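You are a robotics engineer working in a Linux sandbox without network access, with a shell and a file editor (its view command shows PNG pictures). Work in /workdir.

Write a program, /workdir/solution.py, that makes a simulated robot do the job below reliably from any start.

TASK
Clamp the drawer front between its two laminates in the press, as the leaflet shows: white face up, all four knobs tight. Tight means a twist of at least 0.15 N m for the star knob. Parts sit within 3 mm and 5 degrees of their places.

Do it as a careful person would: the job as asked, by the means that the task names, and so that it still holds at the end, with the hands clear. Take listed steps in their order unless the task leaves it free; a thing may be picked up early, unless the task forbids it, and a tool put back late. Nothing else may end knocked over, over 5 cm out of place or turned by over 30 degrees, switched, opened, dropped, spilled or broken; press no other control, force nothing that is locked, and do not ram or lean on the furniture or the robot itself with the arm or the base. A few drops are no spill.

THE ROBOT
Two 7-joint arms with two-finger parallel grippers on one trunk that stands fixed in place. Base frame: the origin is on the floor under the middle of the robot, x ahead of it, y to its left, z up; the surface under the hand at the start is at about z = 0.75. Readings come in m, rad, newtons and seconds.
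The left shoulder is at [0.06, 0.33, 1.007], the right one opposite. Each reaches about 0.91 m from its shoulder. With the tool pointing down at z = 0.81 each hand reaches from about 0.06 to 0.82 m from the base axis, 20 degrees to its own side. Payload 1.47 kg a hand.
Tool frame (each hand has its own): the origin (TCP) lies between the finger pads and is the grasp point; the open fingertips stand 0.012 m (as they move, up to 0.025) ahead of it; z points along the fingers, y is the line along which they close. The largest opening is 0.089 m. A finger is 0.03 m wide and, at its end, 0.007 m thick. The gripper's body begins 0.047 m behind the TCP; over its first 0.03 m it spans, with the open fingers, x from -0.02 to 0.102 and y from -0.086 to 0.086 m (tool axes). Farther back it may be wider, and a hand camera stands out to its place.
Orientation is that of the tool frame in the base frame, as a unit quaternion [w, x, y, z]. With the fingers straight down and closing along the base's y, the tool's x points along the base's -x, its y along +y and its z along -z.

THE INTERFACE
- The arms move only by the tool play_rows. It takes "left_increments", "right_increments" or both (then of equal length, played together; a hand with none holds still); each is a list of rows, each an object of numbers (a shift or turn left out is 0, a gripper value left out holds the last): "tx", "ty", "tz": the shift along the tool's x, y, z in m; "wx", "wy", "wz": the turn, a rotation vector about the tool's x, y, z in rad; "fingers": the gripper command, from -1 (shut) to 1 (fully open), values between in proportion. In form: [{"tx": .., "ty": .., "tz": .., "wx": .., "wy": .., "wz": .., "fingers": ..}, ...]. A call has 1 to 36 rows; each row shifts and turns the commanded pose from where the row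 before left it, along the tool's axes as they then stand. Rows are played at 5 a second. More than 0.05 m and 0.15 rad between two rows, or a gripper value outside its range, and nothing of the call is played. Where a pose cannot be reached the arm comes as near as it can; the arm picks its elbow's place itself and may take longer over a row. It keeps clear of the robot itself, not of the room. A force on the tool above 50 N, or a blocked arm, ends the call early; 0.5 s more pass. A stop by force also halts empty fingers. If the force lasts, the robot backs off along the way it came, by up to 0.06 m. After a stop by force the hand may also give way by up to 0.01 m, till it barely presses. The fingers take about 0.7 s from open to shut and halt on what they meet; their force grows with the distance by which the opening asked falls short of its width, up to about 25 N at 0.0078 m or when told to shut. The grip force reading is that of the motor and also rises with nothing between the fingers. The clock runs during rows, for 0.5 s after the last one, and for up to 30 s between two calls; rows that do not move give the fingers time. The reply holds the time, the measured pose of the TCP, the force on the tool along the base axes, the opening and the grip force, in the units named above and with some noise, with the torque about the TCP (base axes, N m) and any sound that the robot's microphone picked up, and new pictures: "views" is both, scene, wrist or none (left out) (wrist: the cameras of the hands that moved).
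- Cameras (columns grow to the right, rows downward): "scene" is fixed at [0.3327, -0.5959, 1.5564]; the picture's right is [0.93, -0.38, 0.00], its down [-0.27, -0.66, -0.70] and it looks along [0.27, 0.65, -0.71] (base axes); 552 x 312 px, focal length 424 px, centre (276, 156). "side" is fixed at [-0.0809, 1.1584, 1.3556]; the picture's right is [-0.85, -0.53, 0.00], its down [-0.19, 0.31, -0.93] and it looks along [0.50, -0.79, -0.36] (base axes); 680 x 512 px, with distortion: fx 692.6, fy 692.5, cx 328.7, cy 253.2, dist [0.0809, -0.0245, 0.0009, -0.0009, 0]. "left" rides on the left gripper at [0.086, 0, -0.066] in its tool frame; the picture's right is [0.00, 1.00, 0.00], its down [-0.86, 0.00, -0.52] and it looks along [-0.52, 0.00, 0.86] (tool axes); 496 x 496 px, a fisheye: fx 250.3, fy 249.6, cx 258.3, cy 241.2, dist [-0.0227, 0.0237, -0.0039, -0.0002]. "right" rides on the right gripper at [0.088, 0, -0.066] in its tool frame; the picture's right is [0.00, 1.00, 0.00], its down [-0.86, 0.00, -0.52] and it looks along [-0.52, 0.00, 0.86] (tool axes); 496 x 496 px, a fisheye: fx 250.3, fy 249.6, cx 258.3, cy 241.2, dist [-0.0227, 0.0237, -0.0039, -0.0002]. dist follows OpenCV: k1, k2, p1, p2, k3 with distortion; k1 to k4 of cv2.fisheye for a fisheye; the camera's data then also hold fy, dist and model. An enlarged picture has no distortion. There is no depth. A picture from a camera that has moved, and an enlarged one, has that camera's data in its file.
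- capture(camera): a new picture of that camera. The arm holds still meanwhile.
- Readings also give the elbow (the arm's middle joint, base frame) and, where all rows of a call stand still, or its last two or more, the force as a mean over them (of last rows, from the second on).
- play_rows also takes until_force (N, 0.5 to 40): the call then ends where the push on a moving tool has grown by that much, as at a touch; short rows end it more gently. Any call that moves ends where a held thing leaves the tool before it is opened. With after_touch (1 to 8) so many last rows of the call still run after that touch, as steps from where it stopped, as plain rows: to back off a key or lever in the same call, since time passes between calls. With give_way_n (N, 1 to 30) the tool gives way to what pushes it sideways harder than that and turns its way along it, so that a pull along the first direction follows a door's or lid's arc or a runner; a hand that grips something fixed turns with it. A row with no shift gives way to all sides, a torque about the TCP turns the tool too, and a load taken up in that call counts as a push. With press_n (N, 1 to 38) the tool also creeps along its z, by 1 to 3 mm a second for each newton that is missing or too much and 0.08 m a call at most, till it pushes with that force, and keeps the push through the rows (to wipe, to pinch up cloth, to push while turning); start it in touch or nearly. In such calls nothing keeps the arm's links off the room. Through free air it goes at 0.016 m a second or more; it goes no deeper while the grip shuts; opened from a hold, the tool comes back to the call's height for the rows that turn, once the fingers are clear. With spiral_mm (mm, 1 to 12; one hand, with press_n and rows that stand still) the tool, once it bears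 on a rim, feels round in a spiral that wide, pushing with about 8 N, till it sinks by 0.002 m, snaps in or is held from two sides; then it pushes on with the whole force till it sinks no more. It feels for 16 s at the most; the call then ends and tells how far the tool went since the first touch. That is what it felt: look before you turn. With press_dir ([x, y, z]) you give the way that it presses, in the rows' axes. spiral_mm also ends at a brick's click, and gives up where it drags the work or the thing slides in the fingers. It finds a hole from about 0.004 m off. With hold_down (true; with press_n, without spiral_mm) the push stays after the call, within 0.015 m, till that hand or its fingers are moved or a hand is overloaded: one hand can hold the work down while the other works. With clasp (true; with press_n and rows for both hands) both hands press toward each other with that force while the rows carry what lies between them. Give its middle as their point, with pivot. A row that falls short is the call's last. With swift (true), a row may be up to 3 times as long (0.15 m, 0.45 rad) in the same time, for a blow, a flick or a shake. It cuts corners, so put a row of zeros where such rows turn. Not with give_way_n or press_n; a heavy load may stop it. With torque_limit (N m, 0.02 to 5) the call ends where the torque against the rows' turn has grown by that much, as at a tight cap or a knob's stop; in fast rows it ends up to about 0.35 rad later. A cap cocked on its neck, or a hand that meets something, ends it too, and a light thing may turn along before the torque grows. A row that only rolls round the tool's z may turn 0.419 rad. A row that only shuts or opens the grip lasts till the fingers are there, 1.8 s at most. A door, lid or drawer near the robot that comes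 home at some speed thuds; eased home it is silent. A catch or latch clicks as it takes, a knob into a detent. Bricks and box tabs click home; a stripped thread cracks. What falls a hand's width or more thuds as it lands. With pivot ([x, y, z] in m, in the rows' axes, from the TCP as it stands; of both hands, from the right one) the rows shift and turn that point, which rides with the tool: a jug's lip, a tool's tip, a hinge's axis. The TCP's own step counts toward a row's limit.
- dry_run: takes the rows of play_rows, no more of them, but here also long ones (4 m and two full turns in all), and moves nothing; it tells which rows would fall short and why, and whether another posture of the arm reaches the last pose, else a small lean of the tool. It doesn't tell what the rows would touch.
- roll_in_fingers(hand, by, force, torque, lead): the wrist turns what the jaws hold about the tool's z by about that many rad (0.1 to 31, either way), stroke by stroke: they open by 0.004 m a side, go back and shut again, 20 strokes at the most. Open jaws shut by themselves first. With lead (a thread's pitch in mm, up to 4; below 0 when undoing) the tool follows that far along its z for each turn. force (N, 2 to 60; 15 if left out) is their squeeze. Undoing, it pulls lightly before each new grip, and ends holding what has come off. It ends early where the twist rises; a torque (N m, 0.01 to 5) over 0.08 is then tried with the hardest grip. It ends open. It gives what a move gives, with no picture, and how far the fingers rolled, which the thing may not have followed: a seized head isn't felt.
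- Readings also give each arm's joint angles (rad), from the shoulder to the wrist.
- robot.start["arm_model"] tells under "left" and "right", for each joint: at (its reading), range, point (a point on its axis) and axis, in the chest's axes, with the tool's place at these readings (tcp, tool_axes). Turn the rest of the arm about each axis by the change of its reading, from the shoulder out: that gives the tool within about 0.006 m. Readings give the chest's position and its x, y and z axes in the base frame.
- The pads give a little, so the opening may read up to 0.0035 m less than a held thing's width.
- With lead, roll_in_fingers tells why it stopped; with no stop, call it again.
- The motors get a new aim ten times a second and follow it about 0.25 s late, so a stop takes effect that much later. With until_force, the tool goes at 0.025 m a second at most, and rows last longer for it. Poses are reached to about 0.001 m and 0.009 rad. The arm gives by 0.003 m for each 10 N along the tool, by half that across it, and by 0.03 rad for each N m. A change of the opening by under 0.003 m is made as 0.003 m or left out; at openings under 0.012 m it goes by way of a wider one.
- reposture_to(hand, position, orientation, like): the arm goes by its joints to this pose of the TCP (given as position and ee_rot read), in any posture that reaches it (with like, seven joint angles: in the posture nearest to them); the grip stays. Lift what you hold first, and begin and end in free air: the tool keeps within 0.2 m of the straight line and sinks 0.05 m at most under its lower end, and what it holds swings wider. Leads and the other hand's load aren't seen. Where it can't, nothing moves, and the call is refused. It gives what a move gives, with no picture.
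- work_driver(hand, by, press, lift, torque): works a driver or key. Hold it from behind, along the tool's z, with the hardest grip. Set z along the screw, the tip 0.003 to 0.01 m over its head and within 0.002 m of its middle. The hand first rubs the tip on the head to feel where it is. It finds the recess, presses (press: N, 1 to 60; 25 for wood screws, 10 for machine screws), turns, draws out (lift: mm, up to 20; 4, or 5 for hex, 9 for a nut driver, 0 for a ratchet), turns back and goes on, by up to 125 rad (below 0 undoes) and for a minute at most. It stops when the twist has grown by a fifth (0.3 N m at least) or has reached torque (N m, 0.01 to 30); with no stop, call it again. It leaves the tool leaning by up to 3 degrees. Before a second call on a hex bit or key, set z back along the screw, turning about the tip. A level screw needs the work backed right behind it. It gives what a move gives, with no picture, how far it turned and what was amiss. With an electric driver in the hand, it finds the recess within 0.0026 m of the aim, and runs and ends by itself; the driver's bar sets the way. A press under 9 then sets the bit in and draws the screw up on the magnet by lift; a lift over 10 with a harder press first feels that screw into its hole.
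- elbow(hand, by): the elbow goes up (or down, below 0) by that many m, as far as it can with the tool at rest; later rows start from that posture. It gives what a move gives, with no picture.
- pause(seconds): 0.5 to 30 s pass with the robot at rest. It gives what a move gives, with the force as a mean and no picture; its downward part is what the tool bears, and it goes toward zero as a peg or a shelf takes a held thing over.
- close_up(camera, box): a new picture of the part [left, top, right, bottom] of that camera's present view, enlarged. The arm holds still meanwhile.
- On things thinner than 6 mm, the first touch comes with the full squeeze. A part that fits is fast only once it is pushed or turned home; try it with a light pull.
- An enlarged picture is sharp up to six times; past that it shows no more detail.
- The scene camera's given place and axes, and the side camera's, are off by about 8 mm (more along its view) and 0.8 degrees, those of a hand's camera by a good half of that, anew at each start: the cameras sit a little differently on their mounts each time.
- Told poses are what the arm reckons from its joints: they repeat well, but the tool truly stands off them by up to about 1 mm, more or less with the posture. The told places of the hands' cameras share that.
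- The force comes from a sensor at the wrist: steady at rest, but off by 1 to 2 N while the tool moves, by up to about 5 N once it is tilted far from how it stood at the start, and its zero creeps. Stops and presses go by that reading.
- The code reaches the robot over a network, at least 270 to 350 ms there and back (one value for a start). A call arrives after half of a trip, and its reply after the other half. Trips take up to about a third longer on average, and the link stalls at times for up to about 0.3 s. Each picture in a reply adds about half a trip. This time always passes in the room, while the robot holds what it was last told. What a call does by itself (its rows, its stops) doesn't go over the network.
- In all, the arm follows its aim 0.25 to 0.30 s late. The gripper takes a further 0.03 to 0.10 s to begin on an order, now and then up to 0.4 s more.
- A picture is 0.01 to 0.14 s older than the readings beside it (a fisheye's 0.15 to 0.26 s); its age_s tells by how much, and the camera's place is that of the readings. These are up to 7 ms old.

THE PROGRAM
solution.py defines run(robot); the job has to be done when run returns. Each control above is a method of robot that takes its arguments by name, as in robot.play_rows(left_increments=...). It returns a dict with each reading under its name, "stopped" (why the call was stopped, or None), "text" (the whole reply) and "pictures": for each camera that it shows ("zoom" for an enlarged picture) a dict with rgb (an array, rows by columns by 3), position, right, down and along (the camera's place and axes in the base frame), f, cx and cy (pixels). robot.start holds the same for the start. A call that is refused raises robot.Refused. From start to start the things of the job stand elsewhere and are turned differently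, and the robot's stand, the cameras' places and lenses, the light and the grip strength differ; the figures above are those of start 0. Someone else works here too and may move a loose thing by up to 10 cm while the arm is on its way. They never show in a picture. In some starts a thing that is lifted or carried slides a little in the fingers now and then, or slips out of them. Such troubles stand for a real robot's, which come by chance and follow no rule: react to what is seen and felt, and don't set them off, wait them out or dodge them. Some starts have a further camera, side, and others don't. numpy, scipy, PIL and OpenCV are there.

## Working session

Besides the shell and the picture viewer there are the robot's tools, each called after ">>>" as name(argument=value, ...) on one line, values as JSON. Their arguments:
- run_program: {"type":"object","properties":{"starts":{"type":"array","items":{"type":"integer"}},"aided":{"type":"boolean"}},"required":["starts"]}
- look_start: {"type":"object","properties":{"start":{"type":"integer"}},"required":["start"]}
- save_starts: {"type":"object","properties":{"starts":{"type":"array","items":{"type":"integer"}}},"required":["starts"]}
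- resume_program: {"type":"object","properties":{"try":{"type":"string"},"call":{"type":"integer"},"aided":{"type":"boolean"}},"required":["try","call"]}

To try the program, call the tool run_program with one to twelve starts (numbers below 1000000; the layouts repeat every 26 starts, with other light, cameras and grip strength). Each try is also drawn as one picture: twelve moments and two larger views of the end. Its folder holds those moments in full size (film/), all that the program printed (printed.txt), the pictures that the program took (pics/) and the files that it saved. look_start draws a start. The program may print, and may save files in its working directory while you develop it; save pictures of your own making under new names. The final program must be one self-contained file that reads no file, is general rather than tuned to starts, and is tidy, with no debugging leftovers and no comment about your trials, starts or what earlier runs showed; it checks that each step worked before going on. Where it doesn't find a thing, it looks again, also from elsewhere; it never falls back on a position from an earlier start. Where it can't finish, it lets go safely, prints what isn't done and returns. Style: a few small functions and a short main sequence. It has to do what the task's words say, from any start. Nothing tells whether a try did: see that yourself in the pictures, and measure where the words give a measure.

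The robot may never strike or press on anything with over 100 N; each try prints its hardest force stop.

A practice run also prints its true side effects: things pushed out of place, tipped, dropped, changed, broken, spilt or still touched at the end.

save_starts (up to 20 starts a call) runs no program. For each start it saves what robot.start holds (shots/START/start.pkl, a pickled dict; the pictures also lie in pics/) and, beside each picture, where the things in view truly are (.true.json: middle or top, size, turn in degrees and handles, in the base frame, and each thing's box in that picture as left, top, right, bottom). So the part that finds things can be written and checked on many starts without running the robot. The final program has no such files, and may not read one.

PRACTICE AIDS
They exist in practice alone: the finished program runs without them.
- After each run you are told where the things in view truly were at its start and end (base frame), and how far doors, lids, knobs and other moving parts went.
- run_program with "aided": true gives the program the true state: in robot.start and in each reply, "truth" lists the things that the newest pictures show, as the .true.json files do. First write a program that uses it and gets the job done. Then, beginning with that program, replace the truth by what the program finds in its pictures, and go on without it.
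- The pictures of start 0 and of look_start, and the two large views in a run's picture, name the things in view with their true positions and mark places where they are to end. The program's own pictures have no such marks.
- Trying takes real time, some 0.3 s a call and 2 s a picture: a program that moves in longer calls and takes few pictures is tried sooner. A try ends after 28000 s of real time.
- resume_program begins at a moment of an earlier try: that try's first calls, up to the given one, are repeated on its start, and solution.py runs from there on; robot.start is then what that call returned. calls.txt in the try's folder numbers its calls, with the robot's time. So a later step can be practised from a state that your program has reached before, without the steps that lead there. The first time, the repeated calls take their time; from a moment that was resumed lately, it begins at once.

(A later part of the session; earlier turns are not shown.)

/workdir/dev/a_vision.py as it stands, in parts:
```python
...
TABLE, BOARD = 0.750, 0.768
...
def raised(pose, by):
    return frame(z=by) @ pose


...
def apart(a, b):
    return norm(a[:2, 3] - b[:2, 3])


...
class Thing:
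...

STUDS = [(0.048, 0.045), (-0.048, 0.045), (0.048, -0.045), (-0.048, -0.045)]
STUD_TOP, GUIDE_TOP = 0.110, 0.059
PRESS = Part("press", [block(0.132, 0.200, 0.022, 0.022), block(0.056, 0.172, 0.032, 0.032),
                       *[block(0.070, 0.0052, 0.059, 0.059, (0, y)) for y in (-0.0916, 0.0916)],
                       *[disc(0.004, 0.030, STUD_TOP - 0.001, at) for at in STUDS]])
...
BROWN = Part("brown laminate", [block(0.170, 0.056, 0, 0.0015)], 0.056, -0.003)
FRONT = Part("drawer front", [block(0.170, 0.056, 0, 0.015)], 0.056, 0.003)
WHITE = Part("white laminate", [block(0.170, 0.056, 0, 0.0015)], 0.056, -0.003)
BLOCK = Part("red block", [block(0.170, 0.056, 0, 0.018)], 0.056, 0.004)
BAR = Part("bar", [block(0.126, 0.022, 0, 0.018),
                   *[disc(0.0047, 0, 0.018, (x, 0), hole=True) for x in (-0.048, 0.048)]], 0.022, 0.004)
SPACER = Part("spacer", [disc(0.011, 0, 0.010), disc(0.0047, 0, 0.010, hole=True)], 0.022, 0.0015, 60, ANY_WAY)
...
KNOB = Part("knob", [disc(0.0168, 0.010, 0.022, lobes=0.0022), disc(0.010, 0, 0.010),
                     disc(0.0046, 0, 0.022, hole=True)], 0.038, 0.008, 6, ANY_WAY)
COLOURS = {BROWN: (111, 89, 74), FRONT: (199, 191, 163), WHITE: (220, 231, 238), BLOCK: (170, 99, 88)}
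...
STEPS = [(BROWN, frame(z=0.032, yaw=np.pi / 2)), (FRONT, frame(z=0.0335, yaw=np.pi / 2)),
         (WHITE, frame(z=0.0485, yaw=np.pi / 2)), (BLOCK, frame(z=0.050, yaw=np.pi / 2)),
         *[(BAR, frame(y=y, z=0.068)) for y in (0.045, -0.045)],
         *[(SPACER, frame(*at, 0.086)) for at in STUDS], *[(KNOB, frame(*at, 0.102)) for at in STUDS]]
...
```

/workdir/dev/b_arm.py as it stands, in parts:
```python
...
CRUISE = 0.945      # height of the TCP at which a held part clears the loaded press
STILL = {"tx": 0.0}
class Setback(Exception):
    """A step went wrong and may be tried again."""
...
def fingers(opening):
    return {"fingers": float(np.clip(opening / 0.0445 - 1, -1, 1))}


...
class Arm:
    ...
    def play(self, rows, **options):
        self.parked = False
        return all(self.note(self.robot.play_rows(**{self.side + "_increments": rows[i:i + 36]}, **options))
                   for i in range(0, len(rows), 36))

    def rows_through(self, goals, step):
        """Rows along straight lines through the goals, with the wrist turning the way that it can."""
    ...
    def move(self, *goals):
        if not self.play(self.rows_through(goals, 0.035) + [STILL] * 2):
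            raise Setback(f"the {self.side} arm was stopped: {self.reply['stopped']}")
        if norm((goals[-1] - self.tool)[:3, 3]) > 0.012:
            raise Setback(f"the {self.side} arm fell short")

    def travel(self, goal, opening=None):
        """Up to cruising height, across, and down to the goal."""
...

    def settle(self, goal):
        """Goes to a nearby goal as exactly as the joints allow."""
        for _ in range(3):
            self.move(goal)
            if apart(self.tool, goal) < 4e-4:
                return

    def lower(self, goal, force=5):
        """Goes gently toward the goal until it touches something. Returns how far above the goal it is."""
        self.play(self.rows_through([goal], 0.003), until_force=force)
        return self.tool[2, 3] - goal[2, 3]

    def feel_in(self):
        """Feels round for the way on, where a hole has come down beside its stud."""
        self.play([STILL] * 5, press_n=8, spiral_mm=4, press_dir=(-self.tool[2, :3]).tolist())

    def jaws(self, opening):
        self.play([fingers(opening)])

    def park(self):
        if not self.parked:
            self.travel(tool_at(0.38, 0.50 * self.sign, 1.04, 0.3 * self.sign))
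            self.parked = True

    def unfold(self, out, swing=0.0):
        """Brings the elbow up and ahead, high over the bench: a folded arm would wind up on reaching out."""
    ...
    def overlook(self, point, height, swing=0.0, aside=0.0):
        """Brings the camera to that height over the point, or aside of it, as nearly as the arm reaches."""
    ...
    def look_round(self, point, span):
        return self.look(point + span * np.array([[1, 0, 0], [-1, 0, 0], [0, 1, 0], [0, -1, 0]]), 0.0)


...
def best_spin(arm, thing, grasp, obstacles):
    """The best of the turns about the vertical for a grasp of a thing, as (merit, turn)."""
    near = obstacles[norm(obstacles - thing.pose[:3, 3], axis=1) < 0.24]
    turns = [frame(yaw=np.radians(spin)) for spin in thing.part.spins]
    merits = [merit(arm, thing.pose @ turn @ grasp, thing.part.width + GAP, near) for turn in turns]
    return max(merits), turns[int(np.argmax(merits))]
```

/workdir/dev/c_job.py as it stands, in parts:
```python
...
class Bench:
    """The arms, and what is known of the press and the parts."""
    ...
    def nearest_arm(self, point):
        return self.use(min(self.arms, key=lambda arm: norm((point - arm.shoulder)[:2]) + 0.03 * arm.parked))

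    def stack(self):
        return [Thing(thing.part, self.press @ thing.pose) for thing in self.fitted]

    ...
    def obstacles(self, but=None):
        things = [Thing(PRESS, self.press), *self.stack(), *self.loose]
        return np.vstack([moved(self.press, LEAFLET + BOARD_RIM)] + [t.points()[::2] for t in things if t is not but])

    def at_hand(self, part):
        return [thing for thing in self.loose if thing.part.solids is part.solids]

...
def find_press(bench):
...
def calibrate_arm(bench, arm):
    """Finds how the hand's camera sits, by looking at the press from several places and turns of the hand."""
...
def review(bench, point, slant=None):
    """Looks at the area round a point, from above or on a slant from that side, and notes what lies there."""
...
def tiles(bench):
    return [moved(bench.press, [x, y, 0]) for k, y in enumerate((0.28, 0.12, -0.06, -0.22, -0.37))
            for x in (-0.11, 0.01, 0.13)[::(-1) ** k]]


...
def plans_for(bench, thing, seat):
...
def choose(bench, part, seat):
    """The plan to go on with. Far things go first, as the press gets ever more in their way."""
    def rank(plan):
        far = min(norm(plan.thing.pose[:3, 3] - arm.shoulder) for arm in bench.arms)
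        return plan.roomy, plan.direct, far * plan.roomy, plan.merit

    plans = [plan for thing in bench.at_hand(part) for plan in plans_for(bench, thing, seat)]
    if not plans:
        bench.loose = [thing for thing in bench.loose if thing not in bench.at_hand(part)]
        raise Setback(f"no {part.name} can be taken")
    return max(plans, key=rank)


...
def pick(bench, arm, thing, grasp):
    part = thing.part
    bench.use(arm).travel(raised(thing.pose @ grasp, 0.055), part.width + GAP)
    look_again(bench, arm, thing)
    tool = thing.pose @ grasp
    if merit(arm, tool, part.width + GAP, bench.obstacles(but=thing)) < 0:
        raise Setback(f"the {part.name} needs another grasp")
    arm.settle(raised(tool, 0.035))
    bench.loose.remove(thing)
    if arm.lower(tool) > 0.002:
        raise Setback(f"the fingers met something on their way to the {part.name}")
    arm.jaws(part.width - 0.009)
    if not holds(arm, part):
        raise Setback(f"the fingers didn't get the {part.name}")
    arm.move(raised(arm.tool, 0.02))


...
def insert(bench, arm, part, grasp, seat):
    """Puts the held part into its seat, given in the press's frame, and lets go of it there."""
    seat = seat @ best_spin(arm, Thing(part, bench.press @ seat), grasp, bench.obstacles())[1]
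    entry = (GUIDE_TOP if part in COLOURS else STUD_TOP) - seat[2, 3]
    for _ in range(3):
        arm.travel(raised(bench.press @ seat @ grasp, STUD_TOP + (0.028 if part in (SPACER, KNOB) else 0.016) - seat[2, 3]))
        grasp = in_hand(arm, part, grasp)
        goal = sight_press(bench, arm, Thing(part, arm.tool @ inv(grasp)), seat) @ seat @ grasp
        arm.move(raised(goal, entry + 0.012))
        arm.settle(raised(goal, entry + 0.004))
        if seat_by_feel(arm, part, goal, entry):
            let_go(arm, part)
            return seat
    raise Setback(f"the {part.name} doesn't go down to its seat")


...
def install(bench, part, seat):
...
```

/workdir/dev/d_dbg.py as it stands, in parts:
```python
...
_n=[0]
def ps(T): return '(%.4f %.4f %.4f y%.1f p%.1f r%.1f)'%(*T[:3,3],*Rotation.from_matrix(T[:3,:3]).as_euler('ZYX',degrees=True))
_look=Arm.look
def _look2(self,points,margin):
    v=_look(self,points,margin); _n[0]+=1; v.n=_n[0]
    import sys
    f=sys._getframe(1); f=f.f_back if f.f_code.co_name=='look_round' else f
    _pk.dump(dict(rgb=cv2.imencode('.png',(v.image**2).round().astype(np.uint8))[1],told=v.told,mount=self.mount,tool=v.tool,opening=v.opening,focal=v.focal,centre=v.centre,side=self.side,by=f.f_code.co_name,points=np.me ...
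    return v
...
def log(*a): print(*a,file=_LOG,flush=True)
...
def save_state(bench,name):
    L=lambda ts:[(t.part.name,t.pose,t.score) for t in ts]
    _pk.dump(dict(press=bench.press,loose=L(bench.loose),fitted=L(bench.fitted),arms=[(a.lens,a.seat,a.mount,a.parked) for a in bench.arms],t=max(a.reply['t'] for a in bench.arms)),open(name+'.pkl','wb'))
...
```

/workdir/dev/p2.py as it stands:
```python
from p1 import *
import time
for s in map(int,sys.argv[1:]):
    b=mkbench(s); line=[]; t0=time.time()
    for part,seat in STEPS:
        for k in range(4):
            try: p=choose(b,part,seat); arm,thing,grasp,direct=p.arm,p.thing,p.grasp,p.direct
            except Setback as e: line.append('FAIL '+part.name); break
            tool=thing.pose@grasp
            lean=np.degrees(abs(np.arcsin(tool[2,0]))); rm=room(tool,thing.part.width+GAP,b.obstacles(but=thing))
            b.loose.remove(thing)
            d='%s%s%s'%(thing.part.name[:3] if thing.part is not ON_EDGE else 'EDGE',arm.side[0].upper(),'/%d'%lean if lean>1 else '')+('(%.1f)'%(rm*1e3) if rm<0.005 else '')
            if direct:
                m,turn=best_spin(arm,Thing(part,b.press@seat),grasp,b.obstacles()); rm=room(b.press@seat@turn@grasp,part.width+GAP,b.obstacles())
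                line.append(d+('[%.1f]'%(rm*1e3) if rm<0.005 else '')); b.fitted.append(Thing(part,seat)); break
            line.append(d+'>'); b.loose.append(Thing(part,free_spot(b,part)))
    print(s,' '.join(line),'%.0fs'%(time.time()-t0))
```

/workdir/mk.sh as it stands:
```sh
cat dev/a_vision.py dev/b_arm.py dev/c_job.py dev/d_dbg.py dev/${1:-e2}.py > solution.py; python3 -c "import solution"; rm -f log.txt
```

View /workdir/runs/019_start53/film.png

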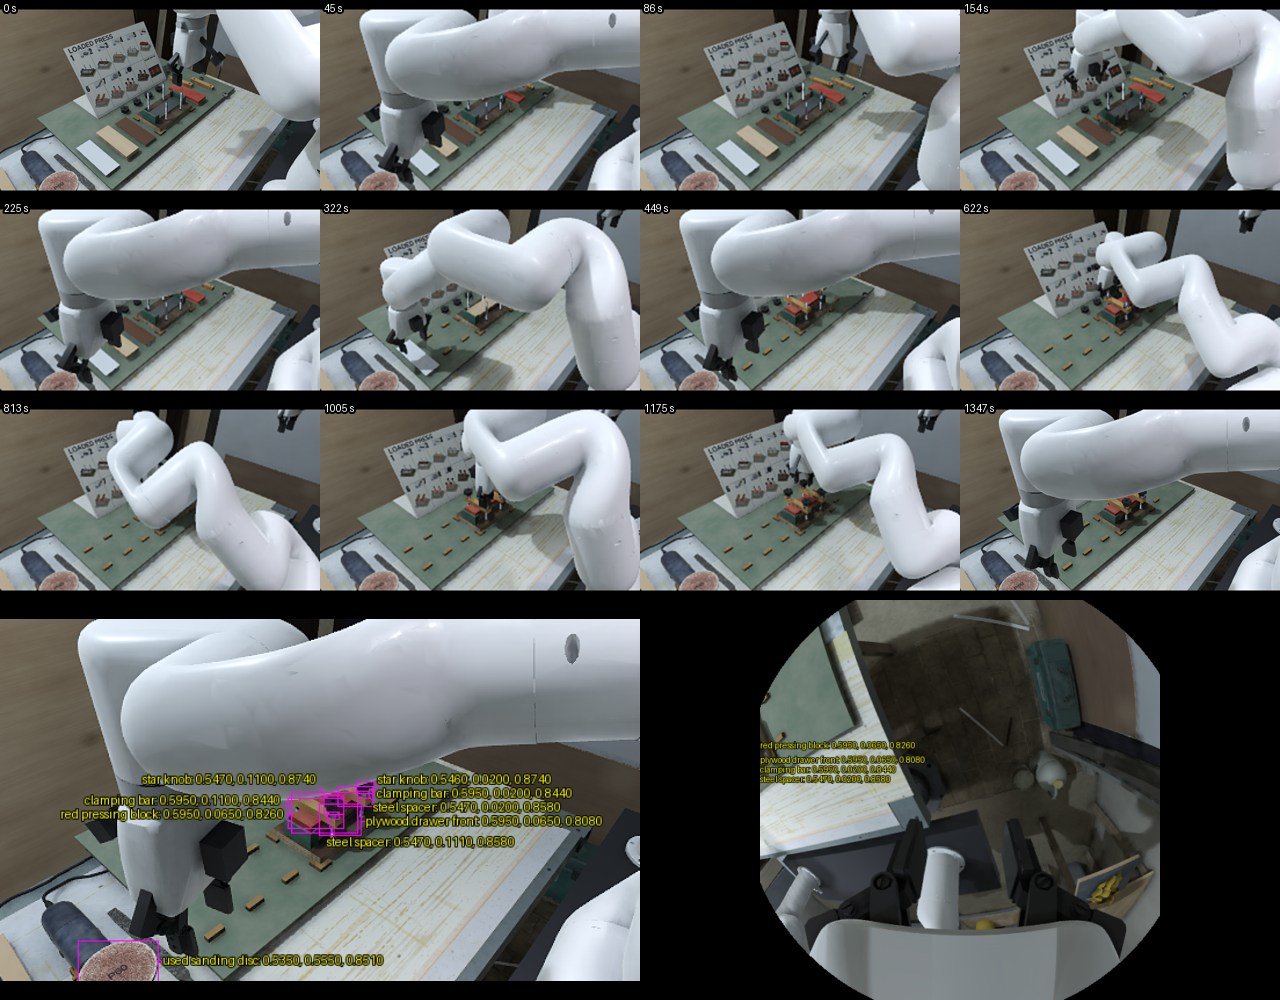

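```bash
cd /workdir && cp -r dev dev_bak1 && python3 - <<'E'
import re
def sub(f,a,b):
    s=open(f).read(); assert s.count(a)==1,(f,a,s.count(a)); open(f,'w').write(s.replace(a,b))
A,B,C='dev/a_vision.py','dev/b_arm.py','dev/c_job.py'
sub(A,"STUDS = [(0.048, 0.045), (-0.048, 0.045), (0.048, -0.045), (-0.048, -0.045)]","STUDS = [(-0.048, 0.045), (-0.048, -0.045), (0.048, 0.045), (0.048, -0.045)]")
sub(B,'''        if not self.play(self.rows_through(goals, 0.035) + [STILL] * 2):
            raise Setback(f"the {self.side} arm was stopped: {self.reply['stopped']}")
        if norm((goals[-1] - self.tool)[:3, 3]) > 0.012:
            raise Setback(f"the {self.side} arm fell short")
''','''        for way in (goals, goals[-1:]):
            if not self.play(self.rows_through(way, 0.045) + [STILL] * 2):
                raise Setback(f"the {self.side} arm was stopped: {self.reply['stopped']}")
            if norm((goals[-1] - self.tool)[:3, 3]) < 0.012:
                return
        raise Setback(f"the {self.side} arm fell short")
''')
sub(B,'''    def settle(self, goal):
        """Goes to a nearby goal as exactly as the joints allow."""
        for _ in range(3):
            self.move(goal)
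            if apart(self.tool, goal) < 4e-4:
                return
''','''    def settle(self, goal):
        """Comes down on a nearby goal as exactly as the joints allow."""
        self.move(raised(goal, 0.008), goal)
        for _ in range(2):
            if apart(self.tool, goal) > 5e-4:
                self.move(goal)
''')
sub(C,'''        things = [Thing(PRESS, self.press), *self.stack(), *self.loose]
''','''        """Points that the hand must keep off; the room under a fitted knob can't be entered from above."""
        shafts = [Thing(KNOB, raised(t.pose, z)) for t in self.stack() if t.part is KNOB for z in (-0.02, -0.04)]
        things = [Thing(PRESS, self.press), *self.stack(), *shafts, *self.loose]
''')
sub(C,'''    """The plan to go on with. Far things go first, as the press gets ever more in their way."""
    def rank(plan):
        far = min(norm(plan.thing.pose[:3, 3] - arm.shoulder) for arm in bench.arms)
        return plan.roomy, plan.direct, far * plan.roomy, plan.merit

    plans = [plan for thing in bench.at_hand(part) for plan in plans_for(bench, thing, seat)]
    if not plans:
        bench.loose = [thing for thing in bench.loose if thing not in bench.at_hand(part)]
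        raise Setback(f"no {part.name} can be taken")
    return max(plans, key=rank)
''','''    """The plan to go on with. Awkward things go first, as the press gets ever more in their way."""
    plans = [max(plans_for(bench, thing, seat), key=lambda plan: (plan.roomy, plan.direct, plan.merit), default=None)
             for thing in bench.at_hand(part)]
    if not any(plans):
        bench.loose = [thing for thing in bench.loose if thing not in bench.at_hand(part)]
        raise Setback(f"no {part.name} can be taken")
    return max(filter(None, plans), key=lambda plan: (plan.roomy, plan.direct, plan.merit * (-1) ** plan.roomy))
''')
sub(C,'''        raise Setback(f"the fingers didn't get the {part.name}")
    arm.move(raised(arm.tool, 0.02))
''','''        raise Setback(f"the fingers didn't get the {part.name}")
''')
sub(C,'''        arm.move(raised(goal, entry + 0.012))
''','')
sub(C,'''    for _ in range(3):
        short = arm.lower(raised(goal, -0.002)) - 0.002
        if short > entry - 0.003 and part not in COLOURS:
            arm.feel_in()
            short = arm.tool[2, 3] - goal[2, 3]
        if short < 0.003 + max(0.0, -1.5 * part.tips):
            return True
        goal[:2, 3] = arm.tool[:2, 3]
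    return False
''','''    for force in (5, 9, 5, 9):
        short = arm.lower(raised(goal, -0.002), force) - 0.002
        if force > 5 and short > entry - 0.003 and part not in COLOURS:
            arm.feel_in()
            short = arm.tool[2, 3] - goal[2, 3]
            goal[:2, 3] = arm.tool[:2, 3]
        if short < 0.003 + max(0.0, -1.3 * part.tips):
            return True
    return False
''')
E
python3 dev/p2.py $(seq 0 12) > /tmp/o1 & python3 dev/p2.py $(seq 13 25) > /tmp/o2; wait; cat /tmp/o1 /tmp/o2 | sed 's/broL draL whiL //'
```

```text
0 redL barR/11 barR spaR spaR spaL/11 spaL knoL/11 knoL/11 knoL knoL 7s
1 redR barR barR spaR/21 spaR spaR/11 spaR knoL/11 knoL/11 knoR/11 knoL 4s
2 redL barR/11 barR spaR/21 spaR spaR/21 spaR/11 knoL knoL/11 knoL knoL 5s
3 redL barL/11(4.5) barR spaR/11 spaR spaR/21 spaR/11 knoL/11 knoL/11 knoL knoL 6s
4 redR barR/11 barR spaR spaR spaR/11 spaR knoL/11 knoL/11 knoR/11 knoL 5s
5 redL barR/21 barR spaR spaR spaR/21 spaR/11 knoL knoL/11 knoL knoL 6s
6 redL barR/11 barR spaR/11 spaR EDGER> spaL spaR/11(1.5) knoL/21 knoL/11 knoL knoL 5s
7 redL barR/11 barR spaR/21 spaR spaR/21 spaL knoL/11 knoL/11 knoL knoL 6s
8 redL barR/11 barR spaR spaR EDGER> spaL EDGER> spaL knoL/11 knoL/11 knoL knoL 5s
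9 redL barR/21 barR spaR spaR spaR/21 spaR/11 knoL/11 knoL/11 knoL knoL 5s
10 redL barL barL spaR/21 spaR/11 spaL/21 spaL knoL/11 knoL knoL knoL 7s
11 redL barL barR/21 spaR/21 spaR/21 spaL/21 spaL/11 knoL/11 knoL knoL knoL 8s
12 redL barL/21 barL spaR/21 spaR/21 spaL/21 spaL knoL/11 knoL knoL knoL 7s
13 redL barR/11 barR spaR/11 spaR spaR/21 spaR/11 knoL/11 knoL/11 knoL knoL 5s
14 redR barR barR spaR/11 spaR spaR/11 spaR knoR/11 knoL/11 knoL/11 knoR/11 4s
15 redL barR/11 barR spaR/11 spaR spaR/21 spaR/11 knoL/11 knoL/11 knoL knoL 5s
16 redL barR/11 barR spaR/11 spaR spaR/21 spaR/11 knoL/11 knoL/11 knoL knoL 5s
17 redR barR barR spaR/11 spaR spaR/11 EDGER> spaR knoR/11 knoL/11 knoL/11 knoR/11 4s
18 redL barR/31 barR> barL spaR/11 spaR spaL/21 spaL/11 knoL/11 knoL/11 knoL knoL 6s
19 redL barR/11 barR spaR/21 spaR/11 spaR/21 spaL knoL/11 knoL/11 knoL knoL 6s
20 redL barR/21 barR spaR spaR spaL/21 spaR/11 knoL/11 knoL/11 knoL knoL 6s
21 redL barL barR> barL spaR/11 spaR spaL/11 EDGER> spaL knoL knoL/11 knoL knoL 6s
22 redL barL/21 barL spaR/31(4.1) spaR/21 spaR/31 spaL knoL/21 knoL/11 knoL knoL 6s
23 redR(4.2) barR barR spaR/11 spaR spaR/11 spaR knoL/11 knoL/11 knoR/11 knoL 4s
24 redL barL barR/31 spaR/21 spaR/11 spaL/21 spaL knoL/11 knoL knoL knoL 7s
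25 redL barR/31 barR spaR/11 spaR spaR/21 spaL knoL/11 knoL/11 knoL knoL 7s
```

```bash
cd /workdir && python3 - <<'E'
s=open('dev/d_dbg.py').read()
s=s.replace("t=self.reply['t']),open","t=self.reply['t'],truth=TRUTH[0]),open")
s=s.replace("_look=Arm.look\n","""TRUTH=[None]
def spy(robot):
    cu=robot.close_up
    def f(**k):
        r=cu(**k); TRUTH[0]=r.get('truth'); return r
    robot.close_up=f
_look=Arm.look
""")
open('dev/d_dbg.py','w').write(s)
E
cat > dev/e7.py <<'E'
NAME={BROWN:'brown',FRONT:'plywood',WHITE:'white',BLOCK:'red',BAR:'clamping',SPACER:'spacer',KNOB:'star'}
def things(tr): return tr.get('things',tr) if isinstance(tr,dict) else (tr or [])
def drop_one(robot,bench,rng,part,seat,seen):
    plan=choose(bench,part,seat); arm=plan.arm
    pick(bench,arm,plan.thing,plan.grasp)
    m,turn=best_spin(arm,Thing(part,bench.press@seat),plan.grasp,bench.obstacles())
    hover=raised(bench.press@seat@turn@plan.grasp,STUD_TOP+(0.028 if part in (SPACER,KNOB) else 0.016)-seat[2,3])
    if not plan.direct: hover=raised(arm.tool,0.15)
    u=rng.random()
    if u<0.6:
        rows=arm.rows_through([raised(t,max(0,CRUISE-t[2,3])) for t in (arm.tool,hover)]+[hover],0.045)
        k=int(rng.integers(1,len(rows))); rows[k].update(fingers(part.width+0.01)); arm.play(rows[:k+3]); ph='travel %d/%d'%(k,len(rows))
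    else:
        arm.travel(hover); d=rng.uniform(0,0.024 if part in (SPACER,KNOB) else 0.02)*(u>0.75); arm.move(raised(hover,-d)); arm.jaws(part.width+0.01); ph='hover -%.0f'%(d*1e3)
    at=arm.tool[:3,3].copy()
    arm.move(raised(arm.tool,0.08))
    arm=bench.nearest_arm(at); arm.overlook(np.r_[at[:2],BOARD],0.33); arm.look_round(np.r_[at[:2],BOARD],0.35)
    cands=[t for t in things(TRUTH[0])+things(robot.capture(camera='scene').get('truth')) if NAME[part] in t['name']]
    known=[t.pose[:2,3] for t in bench.at_hand(part)+[t for t in bench.stack() if t.part is part]]+seen.setdefault(part,[])
    new=[t for t in cands if all(norm(np.array(t['centre'][:2])-p)>0.006 for p in known)]
    if not new: print('DROP',part.name,ph,(at-bench.press[:3,3]).round(3),'-> lost'); return
    t=min(new,key=lambda t:norm(t['centre']-at)); c=np.array(t['centre']); seen[part].append(c[:2])
    n0=_n[0]+1
    p=np.r_[c[:2],BOARD]
    try:
        arm=bench.nearest_arm(p); arm.overlook(p,0.27); arm.look_round(p,0.16)
        for sl in (1.7,-2.2):
            arm.overlook(p,0.26,sl*arm.sign,0.12); arm.look_round(c,0.11)
    except Setback as e: log('view',e)
    log('DROP',part.name,ph,(at-bench.press[:3,3]).round(3),'->',(c-bench.press[:3,3]).round(3),'yaw',t['yaw'],'tilt',t['tilt'],'v',n0)
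def run(robot):
    spy(robot)
    rng=np.random.default_rng(int(robot.start['pictures']['left']['rgb'].sum()))
    bench=Bench(robot)
    for arm in bench.arms: arm.unfold(0.3*arm.sign); arm.park()
    find_press(bench)
    for arm in bench.arms[::-1]: calibrate_arm(bench,arm)
    for p in tiles(bench): review(bench,p)
    first=int(rng.choice(FIRSTS)); seen={}
    try:
        for part,seat in STEPS[:first]: install(bench,part,seat)
    except (Unfinished,Setback) as e: print('UNFINISHED',e,len(bench.fitted)); bench.arms[0].jaws(0.08); bench.arms[1].jaws(0.08)
    save_state(bench,'mid')
    for part,seat in STEPS[first:LAST]:
        try: drop_one(robot,bench,rng,part,seat,seen)
        except Setback as e:
            log('skip',part.name,e)
            for a in bench.arms:
                if not a.parked: a.jaws(a.opening+0.012); a.move(raised(a.tool,0.05))
FIRSTS=[4,5,6,6,6,6]; LAST=14
E
sh mk.sh e7
```

```text
(no output)
```

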